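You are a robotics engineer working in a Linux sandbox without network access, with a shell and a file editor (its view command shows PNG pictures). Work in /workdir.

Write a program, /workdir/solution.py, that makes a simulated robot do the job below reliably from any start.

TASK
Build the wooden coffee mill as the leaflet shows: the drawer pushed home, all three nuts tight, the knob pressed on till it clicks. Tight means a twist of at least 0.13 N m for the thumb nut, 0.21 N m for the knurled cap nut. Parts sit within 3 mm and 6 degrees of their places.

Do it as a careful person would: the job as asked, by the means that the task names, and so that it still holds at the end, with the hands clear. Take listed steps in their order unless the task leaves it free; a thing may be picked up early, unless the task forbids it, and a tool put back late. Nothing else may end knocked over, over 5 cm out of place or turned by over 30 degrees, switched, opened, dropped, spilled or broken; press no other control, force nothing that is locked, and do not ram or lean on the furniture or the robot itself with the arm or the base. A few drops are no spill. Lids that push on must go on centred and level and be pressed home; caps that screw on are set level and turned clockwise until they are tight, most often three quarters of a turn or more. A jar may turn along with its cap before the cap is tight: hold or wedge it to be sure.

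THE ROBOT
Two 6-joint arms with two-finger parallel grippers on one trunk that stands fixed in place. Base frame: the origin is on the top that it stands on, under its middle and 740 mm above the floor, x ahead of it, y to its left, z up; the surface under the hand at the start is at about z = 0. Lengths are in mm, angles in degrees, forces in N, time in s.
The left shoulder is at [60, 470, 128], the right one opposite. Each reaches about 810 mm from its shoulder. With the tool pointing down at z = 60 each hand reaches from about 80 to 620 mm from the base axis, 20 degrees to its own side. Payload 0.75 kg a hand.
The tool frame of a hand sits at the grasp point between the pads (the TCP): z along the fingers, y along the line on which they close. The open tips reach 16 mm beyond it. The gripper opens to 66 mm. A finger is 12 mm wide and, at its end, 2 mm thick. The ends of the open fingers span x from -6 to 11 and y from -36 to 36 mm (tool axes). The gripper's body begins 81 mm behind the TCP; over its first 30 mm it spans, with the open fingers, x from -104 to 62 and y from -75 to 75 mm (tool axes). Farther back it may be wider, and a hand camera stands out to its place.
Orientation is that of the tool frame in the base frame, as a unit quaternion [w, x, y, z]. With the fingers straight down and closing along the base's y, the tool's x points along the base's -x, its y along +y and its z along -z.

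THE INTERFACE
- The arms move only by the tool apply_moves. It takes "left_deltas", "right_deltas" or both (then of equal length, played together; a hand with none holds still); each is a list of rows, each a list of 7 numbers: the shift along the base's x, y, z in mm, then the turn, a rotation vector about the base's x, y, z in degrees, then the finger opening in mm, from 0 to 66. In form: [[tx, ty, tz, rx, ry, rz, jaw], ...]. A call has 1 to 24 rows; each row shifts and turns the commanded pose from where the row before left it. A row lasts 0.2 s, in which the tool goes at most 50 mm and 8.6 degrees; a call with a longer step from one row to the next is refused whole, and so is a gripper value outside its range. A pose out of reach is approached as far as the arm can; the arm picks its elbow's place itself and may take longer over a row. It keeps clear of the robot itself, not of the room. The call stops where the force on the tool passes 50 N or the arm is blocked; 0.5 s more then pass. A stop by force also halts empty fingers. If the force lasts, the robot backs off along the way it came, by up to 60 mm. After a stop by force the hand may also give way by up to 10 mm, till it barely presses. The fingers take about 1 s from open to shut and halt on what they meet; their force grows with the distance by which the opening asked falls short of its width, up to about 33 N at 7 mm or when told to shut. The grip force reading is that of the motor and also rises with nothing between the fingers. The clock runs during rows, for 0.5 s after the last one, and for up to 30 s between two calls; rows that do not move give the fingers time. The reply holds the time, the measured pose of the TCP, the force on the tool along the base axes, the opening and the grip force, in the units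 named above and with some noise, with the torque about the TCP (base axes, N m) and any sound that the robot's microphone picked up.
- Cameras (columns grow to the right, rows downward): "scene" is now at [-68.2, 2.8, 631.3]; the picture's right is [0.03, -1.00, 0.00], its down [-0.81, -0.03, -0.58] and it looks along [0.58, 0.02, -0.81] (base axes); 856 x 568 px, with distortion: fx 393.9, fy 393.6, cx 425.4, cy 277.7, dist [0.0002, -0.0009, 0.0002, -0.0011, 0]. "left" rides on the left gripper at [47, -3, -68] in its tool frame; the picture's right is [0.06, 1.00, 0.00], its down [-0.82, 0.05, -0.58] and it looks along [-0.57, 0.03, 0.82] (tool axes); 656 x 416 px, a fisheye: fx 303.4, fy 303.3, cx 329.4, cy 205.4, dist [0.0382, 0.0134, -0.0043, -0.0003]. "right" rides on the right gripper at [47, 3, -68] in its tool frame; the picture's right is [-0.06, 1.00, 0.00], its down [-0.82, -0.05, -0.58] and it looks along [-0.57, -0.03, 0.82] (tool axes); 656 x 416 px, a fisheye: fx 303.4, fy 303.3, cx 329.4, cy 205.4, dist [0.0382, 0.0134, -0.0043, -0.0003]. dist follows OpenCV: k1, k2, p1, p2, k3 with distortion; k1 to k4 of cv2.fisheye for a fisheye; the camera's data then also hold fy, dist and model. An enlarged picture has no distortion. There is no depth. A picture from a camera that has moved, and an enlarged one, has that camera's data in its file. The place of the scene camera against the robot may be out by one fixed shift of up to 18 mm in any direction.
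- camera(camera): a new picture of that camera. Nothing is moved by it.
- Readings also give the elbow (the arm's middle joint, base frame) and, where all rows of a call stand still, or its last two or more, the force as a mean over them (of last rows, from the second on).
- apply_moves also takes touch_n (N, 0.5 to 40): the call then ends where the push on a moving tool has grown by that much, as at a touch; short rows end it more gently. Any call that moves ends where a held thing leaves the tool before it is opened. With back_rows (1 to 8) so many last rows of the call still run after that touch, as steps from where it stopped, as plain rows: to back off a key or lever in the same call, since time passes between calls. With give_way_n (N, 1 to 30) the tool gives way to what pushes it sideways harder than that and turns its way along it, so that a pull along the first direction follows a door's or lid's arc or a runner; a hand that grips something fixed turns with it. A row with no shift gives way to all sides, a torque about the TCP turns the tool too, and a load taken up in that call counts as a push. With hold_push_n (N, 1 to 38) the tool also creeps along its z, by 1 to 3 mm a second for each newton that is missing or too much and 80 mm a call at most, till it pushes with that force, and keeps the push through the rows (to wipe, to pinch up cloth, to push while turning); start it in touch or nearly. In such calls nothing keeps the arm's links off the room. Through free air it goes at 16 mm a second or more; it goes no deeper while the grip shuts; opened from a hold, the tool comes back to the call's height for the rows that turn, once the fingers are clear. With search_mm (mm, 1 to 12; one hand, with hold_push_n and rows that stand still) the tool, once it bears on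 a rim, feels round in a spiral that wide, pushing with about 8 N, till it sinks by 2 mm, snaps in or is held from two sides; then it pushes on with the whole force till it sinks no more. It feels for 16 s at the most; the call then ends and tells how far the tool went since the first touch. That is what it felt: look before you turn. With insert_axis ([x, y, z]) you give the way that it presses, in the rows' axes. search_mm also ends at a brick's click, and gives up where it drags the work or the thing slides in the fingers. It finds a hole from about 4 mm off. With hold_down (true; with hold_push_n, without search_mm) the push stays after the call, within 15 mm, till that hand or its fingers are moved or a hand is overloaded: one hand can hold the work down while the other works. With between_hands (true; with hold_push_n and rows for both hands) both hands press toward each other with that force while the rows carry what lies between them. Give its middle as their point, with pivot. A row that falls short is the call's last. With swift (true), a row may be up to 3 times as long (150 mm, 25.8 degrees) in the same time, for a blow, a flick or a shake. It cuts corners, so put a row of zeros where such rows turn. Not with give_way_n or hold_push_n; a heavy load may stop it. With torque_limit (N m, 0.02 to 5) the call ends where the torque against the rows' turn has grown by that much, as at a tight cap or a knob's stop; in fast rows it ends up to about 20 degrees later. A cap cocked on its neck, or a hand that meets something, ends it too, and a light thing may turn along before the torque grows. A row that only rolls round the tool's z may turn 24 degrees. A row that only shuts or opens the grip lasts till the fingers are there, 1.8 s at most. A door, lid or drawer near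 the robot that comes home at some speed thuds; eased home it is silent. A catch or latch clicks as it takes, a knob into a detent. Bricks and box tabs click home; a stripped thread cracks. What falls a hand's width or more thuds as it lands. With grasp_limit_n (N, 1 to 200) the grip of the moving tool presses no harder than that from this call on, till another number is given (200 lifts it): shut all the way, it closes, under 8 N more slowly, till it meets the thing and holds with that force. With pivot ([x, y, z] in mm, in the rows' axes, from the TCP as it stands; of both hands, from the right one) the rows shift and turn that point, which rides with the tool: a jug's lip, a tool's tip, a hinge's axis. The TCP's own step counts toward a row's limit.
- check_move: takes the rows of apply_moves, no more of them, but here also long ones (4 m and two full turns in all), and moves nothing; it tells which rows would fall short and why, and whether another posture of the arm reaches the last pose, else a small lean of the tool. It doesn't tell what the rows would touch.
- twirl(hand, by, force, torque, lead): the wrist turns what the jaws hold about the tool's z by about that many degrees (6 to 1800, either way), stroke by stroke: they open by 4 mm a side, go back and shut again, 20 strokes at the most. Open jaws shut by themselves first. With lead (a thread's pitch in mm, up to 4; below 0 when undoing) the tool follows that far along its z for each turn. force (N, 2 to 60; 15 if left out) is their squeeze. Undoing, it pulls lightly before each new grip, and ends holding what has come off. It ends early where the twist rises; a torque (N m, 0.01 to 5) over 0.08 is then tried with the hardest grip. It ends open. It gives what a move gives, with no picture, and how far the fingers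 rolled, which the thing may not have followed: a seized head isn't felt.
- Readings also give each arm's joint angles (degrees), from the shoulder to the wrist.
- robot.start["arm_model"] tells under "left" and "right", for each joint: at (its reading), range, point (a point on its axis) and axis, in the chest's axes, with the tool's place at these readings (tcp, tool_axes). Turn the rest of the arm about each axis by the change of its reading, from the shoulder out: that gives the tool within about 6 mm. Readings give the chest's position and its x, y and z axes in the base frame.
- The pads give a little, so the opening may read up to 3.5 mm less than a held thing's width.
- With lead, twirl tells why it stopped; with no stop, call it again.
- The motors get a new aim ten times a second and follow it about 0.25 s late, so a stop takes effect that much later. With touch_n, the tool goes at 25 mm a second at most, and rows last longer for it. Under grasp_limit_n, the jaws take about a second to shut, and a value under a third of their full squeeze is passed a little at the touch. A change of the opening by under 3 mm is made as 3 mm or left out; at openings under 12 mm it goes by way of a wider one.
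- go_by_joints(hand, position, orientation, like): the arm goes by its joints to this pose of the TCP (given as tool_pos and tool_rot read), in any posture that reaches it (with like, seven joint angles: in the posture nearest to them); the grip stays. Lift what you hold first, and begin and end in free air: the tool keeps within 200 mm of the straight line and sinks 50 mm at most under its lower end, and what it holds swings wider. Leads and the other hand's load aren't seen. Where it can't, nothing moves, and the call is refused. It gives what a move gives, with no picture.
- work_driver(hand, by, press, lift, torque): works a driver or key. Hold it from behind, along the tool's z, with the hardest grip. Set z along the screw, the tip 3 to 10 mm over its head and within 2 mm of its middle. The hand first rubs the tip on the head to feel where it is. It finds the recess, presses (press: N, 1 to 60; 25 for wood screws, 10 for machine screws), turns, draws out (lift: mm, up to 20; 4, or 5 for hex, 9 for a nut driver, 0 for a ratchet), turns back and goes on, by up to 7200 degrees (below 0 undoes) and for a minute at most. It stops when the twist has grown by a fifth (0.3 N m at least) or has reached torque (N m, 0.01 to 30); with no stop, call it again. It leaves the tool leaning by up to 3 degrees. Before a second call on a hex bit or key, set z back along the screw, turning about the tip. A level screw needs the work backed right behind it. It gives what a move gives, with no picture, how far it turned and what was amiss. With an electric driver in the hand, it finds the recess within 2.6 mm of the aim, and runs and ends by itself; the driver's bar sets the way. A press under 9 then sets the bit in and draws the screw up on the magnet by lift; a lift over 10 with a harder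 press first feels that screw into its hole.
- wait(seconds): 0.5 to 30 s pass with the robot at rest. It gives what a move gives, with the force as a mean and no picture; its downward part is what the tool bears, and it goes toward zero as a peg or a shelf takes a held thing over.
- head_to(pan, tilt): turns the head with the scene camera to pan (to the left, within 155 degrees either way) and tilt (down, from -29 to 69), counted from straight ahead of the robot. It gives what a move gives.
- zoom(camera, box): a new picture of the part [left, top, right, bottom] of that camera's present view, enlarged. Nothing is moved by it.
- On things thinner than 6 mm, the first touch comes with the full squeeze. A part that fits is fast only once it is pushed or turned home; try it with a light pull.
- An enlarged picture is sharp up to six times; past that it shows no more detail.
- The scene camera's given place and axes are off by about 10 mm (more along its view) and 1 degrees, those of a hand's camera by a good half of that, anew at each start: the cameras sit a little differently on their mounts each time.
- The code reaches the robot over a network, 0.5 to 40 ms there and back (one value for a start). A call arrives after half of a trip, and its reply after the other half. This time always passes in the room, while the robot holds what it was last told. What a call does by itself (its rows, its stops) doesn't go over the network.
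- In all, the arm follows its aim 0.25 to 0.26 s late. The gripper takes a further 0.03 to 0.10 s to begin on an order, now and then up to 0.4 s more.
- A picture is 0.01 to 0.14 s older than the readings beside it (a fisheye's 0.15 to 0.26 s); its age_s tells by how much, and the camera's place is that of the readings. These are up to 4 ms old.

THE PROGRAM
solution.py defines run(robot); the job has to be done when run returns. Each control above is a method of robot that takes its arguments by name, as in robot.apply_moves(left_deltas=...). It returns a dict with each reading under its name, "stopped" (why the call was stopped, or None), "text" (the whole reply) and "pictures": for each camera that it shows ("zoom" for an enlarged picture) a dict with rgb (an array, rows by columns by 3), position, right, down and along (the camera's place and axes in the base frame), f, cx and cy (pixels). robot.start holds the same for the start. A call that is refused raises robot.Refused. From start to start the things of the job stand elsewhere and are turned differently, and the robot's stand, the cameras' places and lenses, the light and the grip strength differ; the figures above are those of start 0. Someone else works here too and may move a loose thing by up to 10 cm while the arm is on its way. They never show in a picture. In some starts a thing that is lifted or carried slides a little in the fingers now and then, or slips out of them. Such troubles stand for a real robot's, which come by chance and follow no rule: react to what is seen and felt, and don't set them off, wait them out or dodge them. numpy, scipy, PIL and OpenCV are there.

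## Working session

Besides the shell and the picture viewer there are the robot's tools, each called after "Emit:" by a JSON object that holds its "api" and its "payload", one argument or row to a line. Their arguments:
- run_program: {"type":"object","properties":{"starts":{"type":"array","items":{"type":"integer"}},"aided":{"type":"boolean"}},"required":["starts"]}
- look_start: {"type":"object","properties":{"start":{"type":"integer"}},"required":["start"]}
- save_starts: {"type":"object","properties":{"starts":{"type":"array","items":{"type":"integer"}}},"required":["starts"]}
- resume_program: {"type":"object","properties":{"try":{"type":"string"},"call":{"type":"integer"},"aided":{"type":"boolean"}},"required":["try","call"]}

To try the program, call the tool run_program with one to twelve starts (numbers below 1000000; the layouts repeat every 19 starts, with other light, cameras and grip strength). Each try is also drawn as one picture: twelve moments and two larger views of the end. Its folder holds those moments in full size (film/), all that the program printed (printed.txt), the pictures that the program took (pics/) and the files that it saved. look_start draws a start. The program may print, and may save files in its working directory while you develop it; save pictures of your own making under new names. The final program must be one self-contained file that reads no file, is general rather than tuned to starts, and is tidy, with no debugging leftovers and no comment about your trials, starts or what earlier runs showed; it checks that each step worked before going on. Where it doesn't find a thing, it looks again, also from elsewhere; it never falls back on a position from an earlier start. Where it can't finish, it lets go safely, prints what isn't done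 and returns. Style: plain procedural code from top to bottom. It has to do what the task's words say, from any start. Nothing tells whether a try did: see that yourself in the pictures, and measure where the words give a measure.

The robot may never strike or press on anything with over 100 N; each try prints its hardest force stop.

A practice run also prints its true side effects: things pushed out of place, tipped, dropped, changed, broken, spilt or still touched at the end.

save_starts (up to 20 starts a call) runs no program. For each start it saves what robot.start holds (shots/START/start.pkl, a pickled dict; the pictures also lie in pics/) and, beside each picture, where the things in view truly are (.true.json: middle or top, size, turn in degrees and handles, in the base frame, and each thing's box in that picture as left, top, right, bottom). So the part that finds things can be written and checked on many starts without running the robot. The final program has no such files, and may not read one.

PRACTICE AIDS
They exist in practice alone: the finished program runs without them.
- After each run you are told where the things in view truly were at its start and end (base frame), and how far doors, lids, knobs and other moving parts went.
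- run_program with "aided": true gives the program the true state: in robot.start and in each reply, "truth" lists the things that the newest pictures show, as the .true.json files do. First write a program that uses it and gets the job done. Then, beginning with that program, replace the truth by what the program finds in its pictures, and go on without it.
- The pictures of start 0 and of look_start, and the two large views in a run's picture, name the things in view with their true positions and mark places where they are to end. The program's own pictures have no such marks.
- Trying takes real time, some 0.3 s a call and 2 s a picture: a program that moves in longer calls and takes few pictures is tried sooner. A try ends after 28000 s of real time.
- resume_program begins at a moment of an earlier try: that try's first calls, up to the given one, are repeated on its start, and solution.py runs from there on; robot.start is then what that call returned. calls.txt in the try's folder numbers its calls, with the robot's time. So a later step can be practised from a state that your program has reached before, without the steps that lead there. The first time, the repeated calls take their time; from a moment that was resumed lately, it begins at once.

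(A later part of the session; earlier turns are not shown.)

```bash
cd /workdir && ls && ls src exp runs && wc -l src/*
```

```text
an1.py
an10.py
an11.py
an12.py
an13.py
an14.py
an2.py
an3.py
an4.py
an8.py
an9.py
build.sh
dev.py
dump.py
exp
g1.py
g10.py
g11.py
g12.py
g13.py
g2.py
g3.py
g4.py
g5.py
g6.py
g7.py
g8.py
g9.py
k1.py
kin.py
kin5.pkl
lv.py
m.png
m2.png
m3.png
m4.png
mont.py
pics
runs
shots
sim.py
solution.py
src
start0
exp:
base.py
debug.py
e10.py
e11.py
e12.py
e13.py
e14.py
e15.py
e16.py
e17.py
e2.py
e3.py
e4.py
e5.py
e6.py
e7.py
e8.py
e9.py

runs:
001_start0
003_start0
004_start0
005_start1
006_start3
007_start3
008_start2
009_start2
010_start2
011_start2
012_start2
013_start2
014_start2
015_start2
016_start2
017_start2
018_start2
019_start2

src:
a_head.py
b_shapes.py
c_parts.py
d_fit.py
e_arm.py
f_move.py
g_look.py
h_plan.py
i_pick.py
j_seat.py
k_nuts.py
   76 src/a_head.py
  183 src/b_shapes.py
   96 src/c_parts.py
  145 src/d_fit.py
  144 src/e_arm.py
  154 src/f_move.py
  135 src/g_look.py
  110 src/h_plan.py
   94 src/i_pick.py
  168 src/j_seat.py
   44 src/k_nuts.py
 1349 total
```

```bash
cd /workdir && cat exp/e17.py && head -c 14000 runs/019_start2/printed.txt
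```

```text
def run(robot):
  try:
    restore(robot,18,316,316); hand='left'; name='thumb nut 1'
    set_jaw(hand,32); roll_to(hand,-60)
    def look():
        view = hand_view(hand, dots_of(name), 25); see_mill([hand_view(hand), view])
        say('share', see_seated(name, view, (0.5, 0.5, 2, 1, 1, 20), 2, FACETS[things[name]['kind']]), gap(seat_of(name), place_of(name)),'case',yaw_of(place_of('case')),[t['yaw'] for t in DBG['truth'].values() if t['name'] in('mill case','thumb nut')])
    look()
    set_jaw(hand,0,grasp_limit_n=200)
    for k in range(24):
        roll(hand,5,3); say('lead',arm_angles(hand,state['command'][hand])-angles_now(hand))
        if k%4==3: look()
  finally: checkpoint(); dump()
[317]   move left 3 cmd [0. 0. 0.] got [ 0.1  -0.1   0.09] at [290.02  26.01 165.51] F [ 4.4 -6.9  2.6] gap 32.6 
[318]   roll -154 q [-62.77  43.47  44.85   1.6   94.6  -59.7 ] at [289.81  28.25 166.59] F [-8.1, 13.2, -4.9] T [-0.12, -0.21, 0.0] 32.6 0.1
[320] fit mix share 0.50 moved [ 3.25  0.92 -1.81  0.58 -0.41 -1.92] 0.3s
[320] fit thumb nut share 0.52 moved [0.36 0.74 0.12 0.03 0.31 0.76] 0.1s
[320] share 0.5200612196335832 [ 0.09  0.4   1.46  0.22  0.73 -7.91] case -61.38905536167965 [-64.0, -163.0]
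[321]   move left 3 cmd [0. 0. 0.] got [0.51 0.8  0.71] at [290.32  29.05 167.3 ] F [ 1.9 -4.3  5.9] gap 18.5 {'grasp_limit_n': 200}
[322]   roll 5 q [-62.57  43.45  44.75   1.35  94.99 -56.63] at [290.13  29.65 167.3 ] F [-3.5, 6.3, 1.6] T [0.06, 0.03, 0.25] 18.5 33.3
[322] lead [-0.06 -1.56  3.01 -0.32 -3.99  2.48]
[323]   roll 5 q [-62.52  43.49  44.69   1.43  95.12 -52.22] at [290.63  30.14 167.29] F [0.8, -1.6, 4.6] T [0.12, 0.02, 0.28] 18.3 33.2
[323] lead [-0.1  -1.6   3.07 -0.41 -4.12  3.07]
[324]   roll 5 q [-62.45  43.48  44.74   1.48  95.08 -47.53] at [291.33  30.54 167.09] F [-4.7, 7.9, 1.2] T [-0.16, -0.1, 0.36] 18.3 32.6
[324] lead [-0.18 -1.59  3.03 -0.45 -4.08  3.37]
[325]   roll 5 q [-62.42  43.51  44.7    1.59  95.19 -42.97] at [291.74  31.04 167.08] F [-2.3, 1.5, 6.3] T [-0.15, 0.08, 0.4] 18.3 33.7
[325] lead [-0.2  -1.62  3.06 -0.56 -4.19  3.81]
[327] fit mix share 0.48 moved [-1.11 -2.63  0.81  0.02  0.13 -3.55] 0.3s
[327] fit thumb nut share 0.53 moved [ 0.1  -0.4  -0.28 -0.19 -0.28  9.8 ] 0.2s
[327] share 0.5286494967003614 [ 0.22 -0.    1.18 -0.01  0.42  1.89] case -65.054281916619 [-65.0, -163.0]
[328]   roll 5 q [-62.41  43.53  44.64   1.72  95.33 -38.15] at [292.14  31.54 167.26] F [-5.9, 12.1, 1.6] T [-0.33, -0.01, 0.44] 18.3 33.3
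[328] lead [-0.22 -1.63  3.12 -0.69 -4.33  3.99]
[329]   roll 5 q [-62.35  43.51  44.65   1.74  95.56 -31.72] at [292.24  32.53 167.45] F [-4.6, 12.5, 2.1] T [0.07, 0.2, 0.24] 17.6 33.4
[329] lead [-0.27 -1.61  3.12 -0.71 -4.56  2.56]
[330]   roll 5 q [-62.21  43.38  44.9    1.93  94.97 -28.6 ] at [294.45  32.42 167.15] F [3.5, -6.2, 10.5] T [0.4, 0.08, 0.51] 17.6 33.0
[330] lead [-0.41 -1.49  2.86 -0.9  -3.97  4.44]
[331]   roll 5 q [-62.16  43.17  45.22   1.97  94.71 -23.99] at [294.85  32.91 167.35] F [-0.4, 1.1, 7.1] T [0.01, -0.03, 0.59] 17.6 33.2
[331] lead [-0.46 -1.28  2.55 -0.95 -3.71  4.83]
[333] fit mix share 0.44 moved [ 2.11 -1.65 -0.1   0.06  0.04 -1.19] 0.3s
[333] fit thumb nut share 0.56 moved [-0.51  0.72 -0.39 -0.35 -0.73 19.17] 0.1s
[333] share 0.5591125914739953 [-0.28  0.71  0.79 -0.42 -0.31 21.06] case -66.19076860546035 [-66.0, -163.0]
[334]   roll 5 q [-62.17  43.27  45.07   2.27  94.82 -19.44] at [295.76  33.21 167.23] F [0.1, 3.5, 6.0] T [0.2, 0.26, 0.67] 17.6 32.4
[334] lead [-0.45 -1.38  2.7  -1.24 -3.82  5.28]
[335]   roll 5 q [-62.14  43.01  45.5    2.46  94.47 -14.83] at [296.46  34.   167.31] F [2.8, -5.4, 9.6] T [0.43, 0.11, 0.68] 17.6 32.8
[335] lead [-0.49 -1.11  2.26 -1.44 -3.47  5.67]
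[336]   roll 5 q [-61.89  42.95  45.62   2.36  94.68  -6.33] at [297.48  35.89 167.21] F [0.2, 5.6, 7.0] T [-0.05, 0.06, 0.15] 14.7 32.8
[336] lead [-0.73 -1.06  2.14 -1.34 -3.68  2.17]
[337]   roll 5 q [-61.82  43.    45.47   2.42  95.03  -1.52] at [297.88  36.89 167.6 ] F [-4.4, 13.4, 4.7] T [-0.16, 0.06, 0.2] 13.6 33.3
[337] lead [-0.81 -1.11  2.29 -1.39 -4.03  2.36]
[339] fit mix share 0.42 moved [ 0.39 -0.59 -0.4   0.   -0.07 -1.2 ] 0.3s
[339] fit thumb nut share 0.55 moved [ 0.03 -0.34 -0.02 -0.06 -0.05 21.1 ] 0.2s
[339] share 0.5540732171095393 [-0.23  0.38  0.77 -0.43 -0.4  42.16] case -67.61834449707975 [-67.0, -163.0]
[340]   roll 5 q [-61.78  43.08  45.34   2.38  94.61   3.35] at [298.98  35.28 167.52] F [-1.8, 9.6, 5.8] T [-0.17, -0.01, 0.09] 11.4 32.5
[340] lead [-0.85 -1.19  2.42 -1.35 -3.61  2.5 ]
[341]   roll 5 q [-61.69  42.81  45.79   2.48  94.1    6.98] at [299.99  35.67 167.52] F [4.9, -4.5, 10.7] T [0.23, 0.22, 0.37] 10.6 32.9
[341] lead [-0.93 -0.92  1.97 -1.45 -3.1   3.86]
[342] STOPPED apply_moves stopped in row 2 (left hand): the held thing left the tool; the commanded pose is now the measured one
[342] TEXT stopped in row 2 (left hand): the held thing left the tool; the commanded pose is now the measured one
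[342]   roll 5 q [-62.1   42.77  45.74   2.64  94.03  14.38] at [297.56  33.9  168.11] F [-3.3, 6.1, -2.1] T [-0.21, -0.15, -0.01] 0.0 22.9
[342] lead [ 0. -0.  0.  0. -0. -0.]
[343]   roll 5 q [-62.03  42.77  45.74   2.49  93.95  19.08] at [297.76  33.7  168.13] F [1.2, -2.0, 2.5] T [0.25, 0.04, 0.07] 0.0 22.6
[343] lead [-0.07  0.01 -0.    0.15  0.09  0.3 ]
[345] fit mix share 0.24 moved [-3.47 -1.21 -0.02  0.1   0.27  2.02] 0.7s
[345] fit thumb nut share 0.00 moved [0. 0. 0. 0. 0. 0.] 0.0s
[345] share 0.0 [-0.23  0.36  0.77  0.05 -0.83 42.16] case -65.80239398882574 [-65.0, -163.0]
[346]   roll 5 q [-62.05  42.77  45.52   2.3   94.2   24.1 ] at [296.96  33.41 169.24] F [-1.4, 1.6, 0.4] T [0.21, 0.02, 0.06] 0.0 22.4
[346] lead [-0.05 -0.    0.22  0.34 -0.16  0.29]
[347]   roll 5 q [-62.05  42.82  45.44   2.37  94.24  28.89] at [297.26  33.41 169.24] F [-1.4, 2.2, 0.7] T [-0.01, 0.09, 0.02] 0.0 22.8
[347] lead [-0.05 -0.05  0.3   0.27 -0.21  0.5 ]
[348]   roll 5 q [-62.02  42.8   45.48   2.17  94.39  34.02] at [296.56  33.81 169.25] F [-6.4, 11.4, -5.5] T [-0.17, -0.24, 0.03] 0.0 22.4
[348] lead [-0.08 -0.03  0.26  0.46 -0.36  0.36]
[349]   roll 5 q [-61.94  42.74  45.57   2.06  94.21  39.04] at [296.96  33.7  169.26] F [-3.9, 7.1, -3.3] T [-0.1, 0.05, 0.0] 0.0 22.7
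[349] lead [-0.16  0.03  0.17  0.57 -0.18  0.34]
[351] fit mix share 0.44 moved [ 3.84 -7.16 -0.31 -0.65 -0.43  0.7 ] 0.3s
[351] fit thumb nut share 0.00 moved [0. 0. 0. 0. 0. 0.] 0.0s
[351] share 0.0 [-0.25  0.37  0.76 -0.47 -0.2  42.16] case -65.23531162664085 [-65.0, -163.0]
[352]   roll 5 q [-61.87  42.82  45.43   1.91  94.36  44.18] at [297.07  33.8  169.27] F [-3.5, 8.0, -2.2] T [-0.12, -0.24, 0.0] 0.0 22.8
[352] lead [-0.23 -0.05  0.3   0.72 -0.33  0.21]
[353]   roll 5 q [-61.86  42.68  45.5    1.91  94.35  49.02] at [296.97  34.   170.17] F [-5.0, 7.5, -1.9] T [0.02, 0.11, 0.05] 0.0 22.5
[353] lead [-0.24  0.09  0.24  0.73 -0.31  0.37]
[354]   roll 5 q [-61.87  42.88  45.17   1.77  94.71  54.07] at [296.47  33.81 170.08] F [-5.1, 9.9, -3.0] T [-0.06, 0.08, 0.0] 0.0 22.4
[354] lead [-0.23 -0.11  0.57  0.87 -0.67  0.32]
[355]   roll 5 q [-61.86  42.82  45.3    1.77  94.56  58.91] at [296.57  33.8  169.98] F [0.7, -1.0, 2.1] T [0.17, 0.19, 0.03] 0.0 22.8
[355] lead [-0.24 -0.05  0.44  0.87 -0.53  0.47]
[357] fit mix share 0.46 moved [ 0.43  0.2  -0.2  -0.11 -0.17  0.08] 0.3s
[357] fit thumb nut share 0.40 moved [ 0.2  -0.37  0.72  0.04 -0.   -0.  ] 0.1s
[357] share 0.4025792722477643 [-0.05  0.01  1.49 -0.62 -0.14 42.16] case -65.219659740416 [-65.0, -163.0]
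[357] CHECKPOINT  resume at 355 488.7
[357] real time 189
```

```bash
cd /workdir && cat src/a_head.py src/b_shapes.py src/c_parts.py
```

```text
import cv2
import numpy as np
from scipy import ndimage, optimize
from scipy.spatial.transform import Rotation

X, Y, Z = np.eye(3)


# ---------------------------------------------------------------- poses (4 x 4 matrices; mm and degrees)

def unit(v):
    v = np.asarray(v, float)
    return v / (np.linalg.norm(v, axis=-1, keepdims=True) + 1e-12)


def pose(place=(0, 0, 0), turn=(0, 0, 0)):
    T = np.eye(4)
    T[:3, :3] = Rotation.from_rotvec(np.array(turn, float), degrees=True).as_matrix()
    T[:3, 3] = place
    return T


def flat(x, y, z, yaw=0.0):
    return pose((x, y, z), (0, 0, yaw))


def inv(T):
    return np.linalg.inv(T)


def carry(T, points):
    points = np.asarray(points, float)
    return points @ T[..., :3, :3].swapaxes(-1, -2) + (T[..., None, :3, 3] if T.ndim > 2 else T[:3, 3])


def nudge(T, step):
    """T shifted by step[:3] and turned about its own origin by the rotation vector step[3:]."""
    out = pose(turn=step[3:]) @ T
    out[:3, 3] = T[:3, 3] + step[:3]
    return out


def gap(A, B):
    """The step that nudges A onto B."""
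    turn = Rotation.from_matrix(B[:3, :3] @ A[:3, :3].T).as_rotvec(degrees=True)
    return np.r_[B[:3, 3] - A[:3, 3], turn]


def lifted(T, height):
    return pose((0, 0, height)) @ T


def yaw_of(T):
    return np.degrees(np.arctan2(T[1, 0] - T[0, 1], T[0, 0] + T[1, 1]))


def tilt_of(T):
    return np.degrees(np.arccos(np.clip(T[2, 2], -1, 1)))


def wrap(angle, period=360.0):
    return (angle + period / 2) % period - period / 2


def heading(angle):
    a = np.radians(angle)
    return np.stack([np.cos(a), np.sin(a), 0 * a], -1)


def bearing(v):
    return np.degrees(np.arctan2(v[1], v[0]))


def size(v):
    return float(np.linalg.norm(v))


# ---------------------------------------------------------------- solids, their edges, and what hides them
# An edge point is a row of 13 numbers: place, tangent, the normals of the two faces that meet, fillet radius.

SMOOTH = 0.6  # an edge with this fillet or more shows only as an outline


def section(outline, holes=()):
    """A flat shape as a grid of distances from its outline, below zero inside."""
    low = outline.min(0) - 1
    cell = max(0.15, np.ptp(outline, axis=0).max() / 500)
    mask = np.zeros(np.ceil((outline.max(0) + 1 - low) / cell).astype(int)[::-1] + 1, np.uint8)
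    for shape, value in [(outline, 1)] + [(hole, 0) for hole in holes]:
        cv2.fillPoly(mask, [np.round((shape - low) / cell * 16).astype(np.int32)], value, shift=4)
    outside, inside = (cv2.distanceTransform(m, cv2.DIST_L2, 5) for m in (1 - mask, mask))
    return (outside - inside + 1) * cell, low, cell


def solid(edges, at, spacing, **shape):
    edges = np.vstack(edges)
    dots = edges[::max(1, round(3 / spacing)), :3]
    return dict(edges=edges, at=at, spacing=spacing, dots=dots, **shape)


def straight_edge(a, b, face1, face2, fillet, spacing):
    n = int(size(b - a) / spacing + 0.63)
    points = a + (np.arange(n)[:, None] + 0.5) / max(n, 1) * (b - a)
    return np.hstack([points, np.tile(np.r_[unit(b - a), face1, face2, fillet], (n, 1))])


def side_normals(shape):
    """The outward normal of each side of a counter-clockwise shape."""
    sides = unit(np.roll(shape, -1, 0) - shape)
    return np.c_[sides[:, 1], -sides[:, 0]]


def polygon(radii, count, start=0.0, at=(0, 0)):
    """Corners round a point; the radii repeat count times."""
    radii = np.tile(radii, count)
    return heading(start + np.arange(len(radii)) * 360 / len(radii))[:, :2] * radii[:, None] + at


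def lathe(corners, at=np.eye(4), spacing=1.0):
    """A turned solid from its corners (radius, height and, if any, fillet), counter-clockwise."""
    corners = np.array([(*corner, 0)[:3] for corner in corners], float)
    profile, normals, edges = corners[:, :2], side_normals(corners[:, :2]), []
    for i, (r, z, fillet) in enumerate(corners):
        if r > 0:
            n = max(10, int(2 * np.pi * r / spacing + 0.63))
            out = heading(np.arange(n) * 360 / n)
            faces = [out * nr + Z * nz for nr, nz in (normals[i - 1], normals[i])]
            edges.append(np.hstack([out * r + Z * z, np.cross(Z, out), *faces, np.full((n, 1), fillet)]))
    radius = profile[:, 0].max()
    return solid(edges, at, spacing, profile=profile, bevel=0.0,
                 section=section(np.where(profile[:, :1] > 0, profile, profile - [1, 0])),
                 low=np.array([-radius, -radius, profile[:, 1].min()]),
                 high=np.array([radius, radius, profile[:, 1].max()]))


def prism(outline, z0, z1, at=np.eye(4), holes=(), fillet=0.0, bevel=0.0, spacing=1.0):
    """An upright solid on a counter-clockwise outline; a bevel cuts its upper and lower edges."""
    outline, holes, edges = np.array(outline, float), [np.array(hole, float)[::-1] for hole in holes], []
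    for shape in [outline] + holes:
        normals = np.pad(side_normals(shape), ((0, 0), (0, 1)))
        before = np.roll(normals, 1, 0)
        bend = (normals * before).sum(1, keepdims=True)
        full = np.pad(shape, ((0, 0), (0, 1)))
        cut = full - bevel * (normals + before) / (1 + bend)
        for i, normal in enumerate(normals):
            j = (i + 1) % len(shape)
            for z, up in ((z0, -Z), (z1, Z)):
                slope = unit(normal + up) if bevel else normal
                edges.append(straight_edge(cut[i] + z * Z, cut[j] + z * Z, slope, up, fillet, spacing))
                if bevel:
                    level = z * Z - bevel * up
                    edges.append(straight_edge(full[i] + level, full[j] + level, normal, slope, 0, spacing))
            edges.append(straight_edge(full[i] + (z0 + bevel) * Z, full[i] + (z1 - bevel) * Z, before[i], normal,
                                       fillet if bend[i] < 0.3 else SMOOTH, spacing))
    return solid(edges, at, spacing, section=section(outline, holes), bevel=bevel,
                 low=np.r_[outline.min(0), z0], high=np.r_[outline.max(0), z1])


def rectangle(x0, x1, y0, y1):
    return [(x0, y0), (x1, y0), (x1, y1), (x0, y1)]


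def box(x0, x1, y0, y1, z0, z1, **options):
    return prism(rectangle(x0, x1, y0, y1), z0, z1, **options)


def placed(solids, T):
    return [dict(body, at=T @ body['at']) for body in solids]


def distance(body, points):
    """How far points, given in a solid's own frame, are from it; below zero inside."""
    field, low, cell = body['section']
    turned = 'profile' in body
    plane = np.stack([np.hypot(points[..., 0], points[..., 1]), points[..., 2]], -1) if turned else points[..., :2]
    grid = (plane - low) / cell
    near = np.clip(np.round(grid), 0, np.array(field.shape[::-1]) - 1)
    flat_way = field[near[..., 1].astype(int), near[..., 0].astype(int)]
    flat_way = np.where(flat_way > 0, np.hypot(flat_way, np.linalg.norm(grid - near, axis=-1) * cell), flat_way)
    if turned:
        return flat_way
    up = np.maximum(body['low'][2] - points[..., 2], points[..., 2] - body['high'][2])
    return np.where((flat_way > 0) & (up > 0), np.hypot(flat_way, up), np.maximum(flat_way, up))


def clearance(solids, poses, others, enough=25.0):
    """For each pose of the solids, how far they stay from the others, up to what is enough."""
    room = np.full(len(poses), enough)
    middles = np.array([carry(other['at'], (other['low'] + other['high']) / 2) for other in others])
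    radii = np.array([size(other['high'] - other['low']) / 2 for other in others])
    for body in solids:
        at, radius = poses @ body['at'], size(body['high'] - body['low']) / 2
        middle = carry(at, [(body['low'] + body['high']) / 2])
        close = np.linalg.norm(middle - middles, axis=-1) < radius + radii + enough
        for k in np.flatnonzero(close.any(0)):
            other, which = others[k], np.flatnonzero(close[:, k] & (room > -3))
            which = which[distance(other, carry(inv(other['at']), middle[which, 0])) < radius + room[which]]
            if len(which):
                between = inv(other['at']) @ at[which]
                room[which] = np.minimum.reduce([room[which], distance(other, carry(between, body['dots'])).min(1),
                                                 distance(body, carry(inv(between), other['dots'])).min(1)])
    return room


def all_dots(solids):
    return np.vstack([carry(body['at'], body['dots']) for body in solids])


def flanks(body, eye):
    """The lines along which a turned solid curves out of sight."""
    lines = []
    profile = body['profile']
    for (r0, z0), (r1, z1) in zip(profile, np.roll(profile, -1, 0)):
        if z1 - z0 > 0.01 and r0 + r1 > 0:
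            c = (r0 + (r1 - r0) / (z1 - z0) * (eye[2] - z0)) / (size(eye[:2]) + 1e-9)
            if abs(c) < 0.99:
                for side in (-1, 1):
                    out = heading(bearing(eye) + side * np.degrees(np.arccos(c)))
                    lines.append(straight_edge(out * r0 + Z * z0, out * r1 + Z * z1, unit(eye), -unit(eye), 0,
                                               body['spacing']))
    return lines


def edge_points(solids, eye):
    """For each edge point: its corner, where it shows on its fillet, its tangent, and whether it can show."""
    out = []
    for body in solids:
        at = body['at']
        own_eye = carry(inv(at), eye)
        rows = np.vstack([body['edges']] + (flanks(body, own_eye) if 'profile' in body and 'plain' not in body else []))
        corner, tangent, face1, face2, fillet = np.split(rows, [3, 6, 9, 12], 1)
        sight = own_eye - corner
        front1, front2 = (face1 * sight).sum(1) > 0, (face2 * sight).sum(1) > 0
        graze = unit(np.cross(tangent, sight))
        graze *= np.sign((graze * (face1 + face2)).sum(1, keepdims=True))
        inset = (face1 + face2) / np.maximum(1 + (face1 * face2).sum(1, keepdims=True), 0.1)
        shown = corner + fillet * (np.where((front1 != front2)[:, None], graze, unit(face1 + face2)) - inset)
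        shows = (front1 != front2) | (front1 & (fillet[:, 0] < SMOOTH))
        out.append((carry(at, corner), carry(at, shown), tangent @ at[:3, :3].T, shows))
    return [np.concatenate(column) for column in zip(*out)]


def hidden(solids, points, eye):
    """Which of the points have a solid between them and the eye."""
    out = np.zeros(len(points), bool)
    for body in solids:
        back = inv(body['at'])
        start = carry(back, points)
        way = carry(back, eye) - start
        way[np.abs(way) < 1e-9] = 1e-9
        a, b = (body['low'] + 0.15 - start) / way, (body['high'] - 0.15 - start) / way
        enter, leave = np.maximum(np.minimum(a, b).max(1), 0), np.minimum(np.maximum(a, b).min(1), 1)
        rays = np.flatnonzero((leave > enter) & ~out)
        if len(rays):
            share = enter[rays, None] + (leave - enter)[rays, None] * np.linspace(0, 1, 28)
            depth = distance(body, start[rays, None] + share[..., None] * way[rays, None])
            out[rays] = depth.min(1) < -0.12 - 0.3 * body['bevel']
    return out

# ---------------------------------------------------------------- the mill's parts, the other things, the hand
# A part's own frame lies on its axis, at its underside, as it sits in the mill. The case's front faces its -y.

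def plain(body, bore=0.0):
    """A solid whose edges don't show, but for those of a bore within this radius."""
    return dict(body, edges=body['edges'][np.hypot(*body['edges'][:, :2].T) < bore], plain=True)


POSTS = (-50, 50)
CRANK_ARM = 80.0
CASE_WALLS = [(-60, -56), (-30.6, -56), (-28.8, -53), (-28.8, 40), (28.8, 40), (28.8, -53), (30.6, -56), (60, -56),
              (60, 56), (-60, 56)]
COGS = polygon([18, 18, 15.9, 15.9], 10, -4.5)
SHAPES = {
    'case': [box(-68, 68, -64, 64, 0, 12, spacing=2, fillet=3.5), prism(CASE_WALLS, 12, 50, spacing=2),
             box(-60, 60, -56, 56, 50, 74, spacing=2), box(-63, 63, -59, 59, 74, 80, spacing=2, fillet=2.5),
             box(-25, 25, -56.3, -56, 56, 68, spacing=2),
             lathe([(4.2, 80), (26.9, 80), (26.9, 96), (24.8, 96), (23.3, 94), (23.3, 88), (5.4, 88), (4.2, 86.8)],
                   spacing=1.5)]
    + [lathe([(0, 80), (5.9, 80), (5.9, 136, 1), (2.9, 136), (2.9, 154.7), (1.6, 156), (0, 156)], flat(x, 0, 0))
       for x in POSTS],
    'drawer': [prism(rectangle(-28, 28, 0, 94), 0, 36.2, holes=[rectangle(-24.3, 24.3, 3.5, 90.3)], fillet=1.2,
                     spacing=1.5),
               plain(box(-27, 27, 1, 93, 0, 4, spacing=3)), box(-29, 29, -8, 0, 0, 40.2, fillet=1.5, spacing=1.5),
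               lathe([(0, 8), (5.8, 8), (5.8, 16.7), (9.7, 19, 0.6), (9.7, 30.1, 1.5), (0, 30.1)],
                     pose((0, 0, 20.3), (90, 0, 0)))],
    'shaft': [lathe([(0, 0), (4, 0), (4, 7), (15, 7), (8, 25), (6, 25), (6, 87.6), (5.55, 88.1), (0, 88.1)]),
              prism(polygon([4.68], 6, 30), 86, 100.1, bevel=0.84, spacing=0.7),
              lathe([(0, 100), (2.95, 100), (2.95, 109.6), (1.6, 111), (0, 111)], spacing=0.7)],
    'ring': [lathe([(16, 0), (22.95, 0), (22.95, 18.9), (17.95, 18.9), (12.75, 11.85)])]
    + [box(-4.05, 4.05, a, b, 1, 6.6, fillet=0.5) for a, b in ((22, 26.1), (-26.1, -22))],
    'hopper': [lathe([(27.45, 0), (30.8, 0), (30.8, 19.4), (38.8, 29.3), (38.8, 49.3, 0.8), (35.6, 49.3), (35.6, 29.4),
                      (27.45, 19.3)], spacing=1.5)],
    'bridge': [lathe([(6.3, 0), (12.95, 0, 0.8), (12.95, 10.1, 0.8), (6.3, 10.1)])]
    + [lathe([(3.5, 0), (9.95, 0, 0.8), (9.95, 10.1, 0.8), (3.5, 10.1)], flat(x, 0, 0)) for x in POSTS]
    + [box(a, b, -6.7, 6.7, 0, 9.7, fillet=0.8) for a, b in ((-44, -9), (9, 44))],
    'thumb nut': [prism(polygon([11.5, 11.18, 10.83, 11.18], 12), 0, 13.1, bevel=0.5, spacing=0.7),
                  plain(lathe([(3.23, 0), (5, 0), (5, 13.1), (3.23, 13.1)], spacing=0.5), 4)],
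    'collar': [lathe([(6.4, 1), (7.4, 0), (9.9, 0), (10.4, 0.5), (10.4, 12.5), (9.9, 13), (7.4, 13), (6.4, 12)],
                     spacing=0.7)],
    'wheel': [prism(COGS, 0, 9, holes=[COGS * 0.36], bevel=0.5, spacing=0.7)],
    'crank': [lathe([(6, 0, 1), (10.95, 0, 1), (10.95, 13.2, 1), (6, 13.2, 1)]),
              plain(prism(polygon([7.5], 6, 30), 0, 13.2, holes=[polygon([4.85], 6, 30)], spacing=0.7), 5.2),
              box(10, 78, -5.85, 5.85, 0.5, 8.9, fillet=1.5),
              lathe([(0, 0.3), (9.9, 0.3, 1), (9.9, 9, 1), (3.5, 9), (3.5, 24.2), (2.5, 25.2), (0, 25.2)],
                    flat(CRANK_ARM, 0, 0), spacing=0.7)],
    'cap nut': [prism(polygon([12.1, 11.78, 11.4, 11.78], 12), 0, 11, bevel=0.5, spacing=0.7),
                lathe([(0, 11), (11.15, 11), (9.15, 15.9, SMOOTH), (3.9, 19.3, SMOOTH), (0, 19.4)], spacing=0.7)],
    'knob': [lathe([(3.8, 17), (3.8, 1), (4.8, 0), (11.8, 0), (12.4, 0.6), (12.4, 18), (14.8, 25.2, 3), (14.8, 32.1),
                    (8.9, 38.2), (0, 38.2), (0, 17)])],
    'block': [lathe([(4.3, 0), (27, 0, 0.6), (27, 16, 0.6), (4.3, 16)], spacing=1.5)],
    'leaflet': [box(-210, 210, 0, 297, -4, 0, at=pose(turn=(63, 0, 0)), spacing=4)],
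}

# The straight edges of the finger on the tool's +y side, with its pad at y = 0.
FINGER_EDGES = np.array([
    [(7.65, -0.11, 16.25), (-2.23, -0.11, 15.8)], [(7.65, -0.11, 16.25), (15.09, 4.05, -23.44)],
    [(-2.23, -0.11, 15.8), (-24.7, 6.13, -45.3)], [(7.65, 1.62, 16.25), (15.17, 19.66, -23.44)],
    [(1.24, 1.62, -0.7), (4.9, 3.7, -20.55)], [(1.24, 1.62, -0.7), (-3.49, 3.7, -20.94)]])
TIP = np.array([2.7, 0, 16.0])


def finger_solids(side):
    """One finger as wedges that widen toward its root, with its pad at y = 0."""
    wedges = []
    for near, far, x0, x1 in ((0, 4, -3.5, 8.3), (4, 12, -6.5, 10), (12, 24, -11, 12.5), (24, 42, -18, 16),
                              (42, 62, -25, 20), (62, 97, -35, 30)):
        back = [min(1.8 + 0.45 * v, 42) for v in (near, far)]
        outline = [(0, 16 - far), (back[1], 16 - far), (back[0], 16 - near), (0, 16 - near)]
        outline = [(side * y, z) for y, z in outline][::side]
        wedges.append(prism(outline, x0, x1, at=pose(turn=120 * unit([1, 1, 1])), spacing=3 + far / 20))
    return wedges


def finger_screen(side):
    """A plate through one finger that hides from the hand's camera what that finger hides."""
    back, far = (a + (b - a) * 80 / (a[2] - b[2]) for a, b in FINGER_EDGES[[3, 2]] * [1, side, 1])
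    corners = np.array([(8.3, 0.3 * side, 16.8), back + X, far - X, (-2.9, -0.5 * side, 16.6)])
    at = pose(corners[0])
    normal = unit(np.cross(back - corners[0], far - corners[0]))
    at[:3, :3] = np.array([unit(back - corners[0]), np.cross(normal, unit(back - corners[0])), normal]).T
    return prism(carry(inv(at), corners)[:, :2], -0.4, 0.4, at=at, spacing=10)


FINGERS = {side: finger_solids(side) for side in (-1, 1)}
SCREENS = {side: [finger_screen(side)] for side in (-1, 1)}
PALM = [box(-36, 36, -78, 78, -135, -81, spacing=8), box(-108, -36, -30, 30, -165, -81, spacing=10),
        box(34, 66, -18, 18, -110, -56, spacing=6), lathe([(0, -245), (48, -245), (48, -135), (0, -135)], spacing=15)]


def pair(fingers, opening):
    return [body for side in (-1, 1) for body in placed(fingers[side], pose((0, side * opening / 2, 0)))]


def hand_solids(opening):
    return pair(FINGERS, opening) + PALM
```

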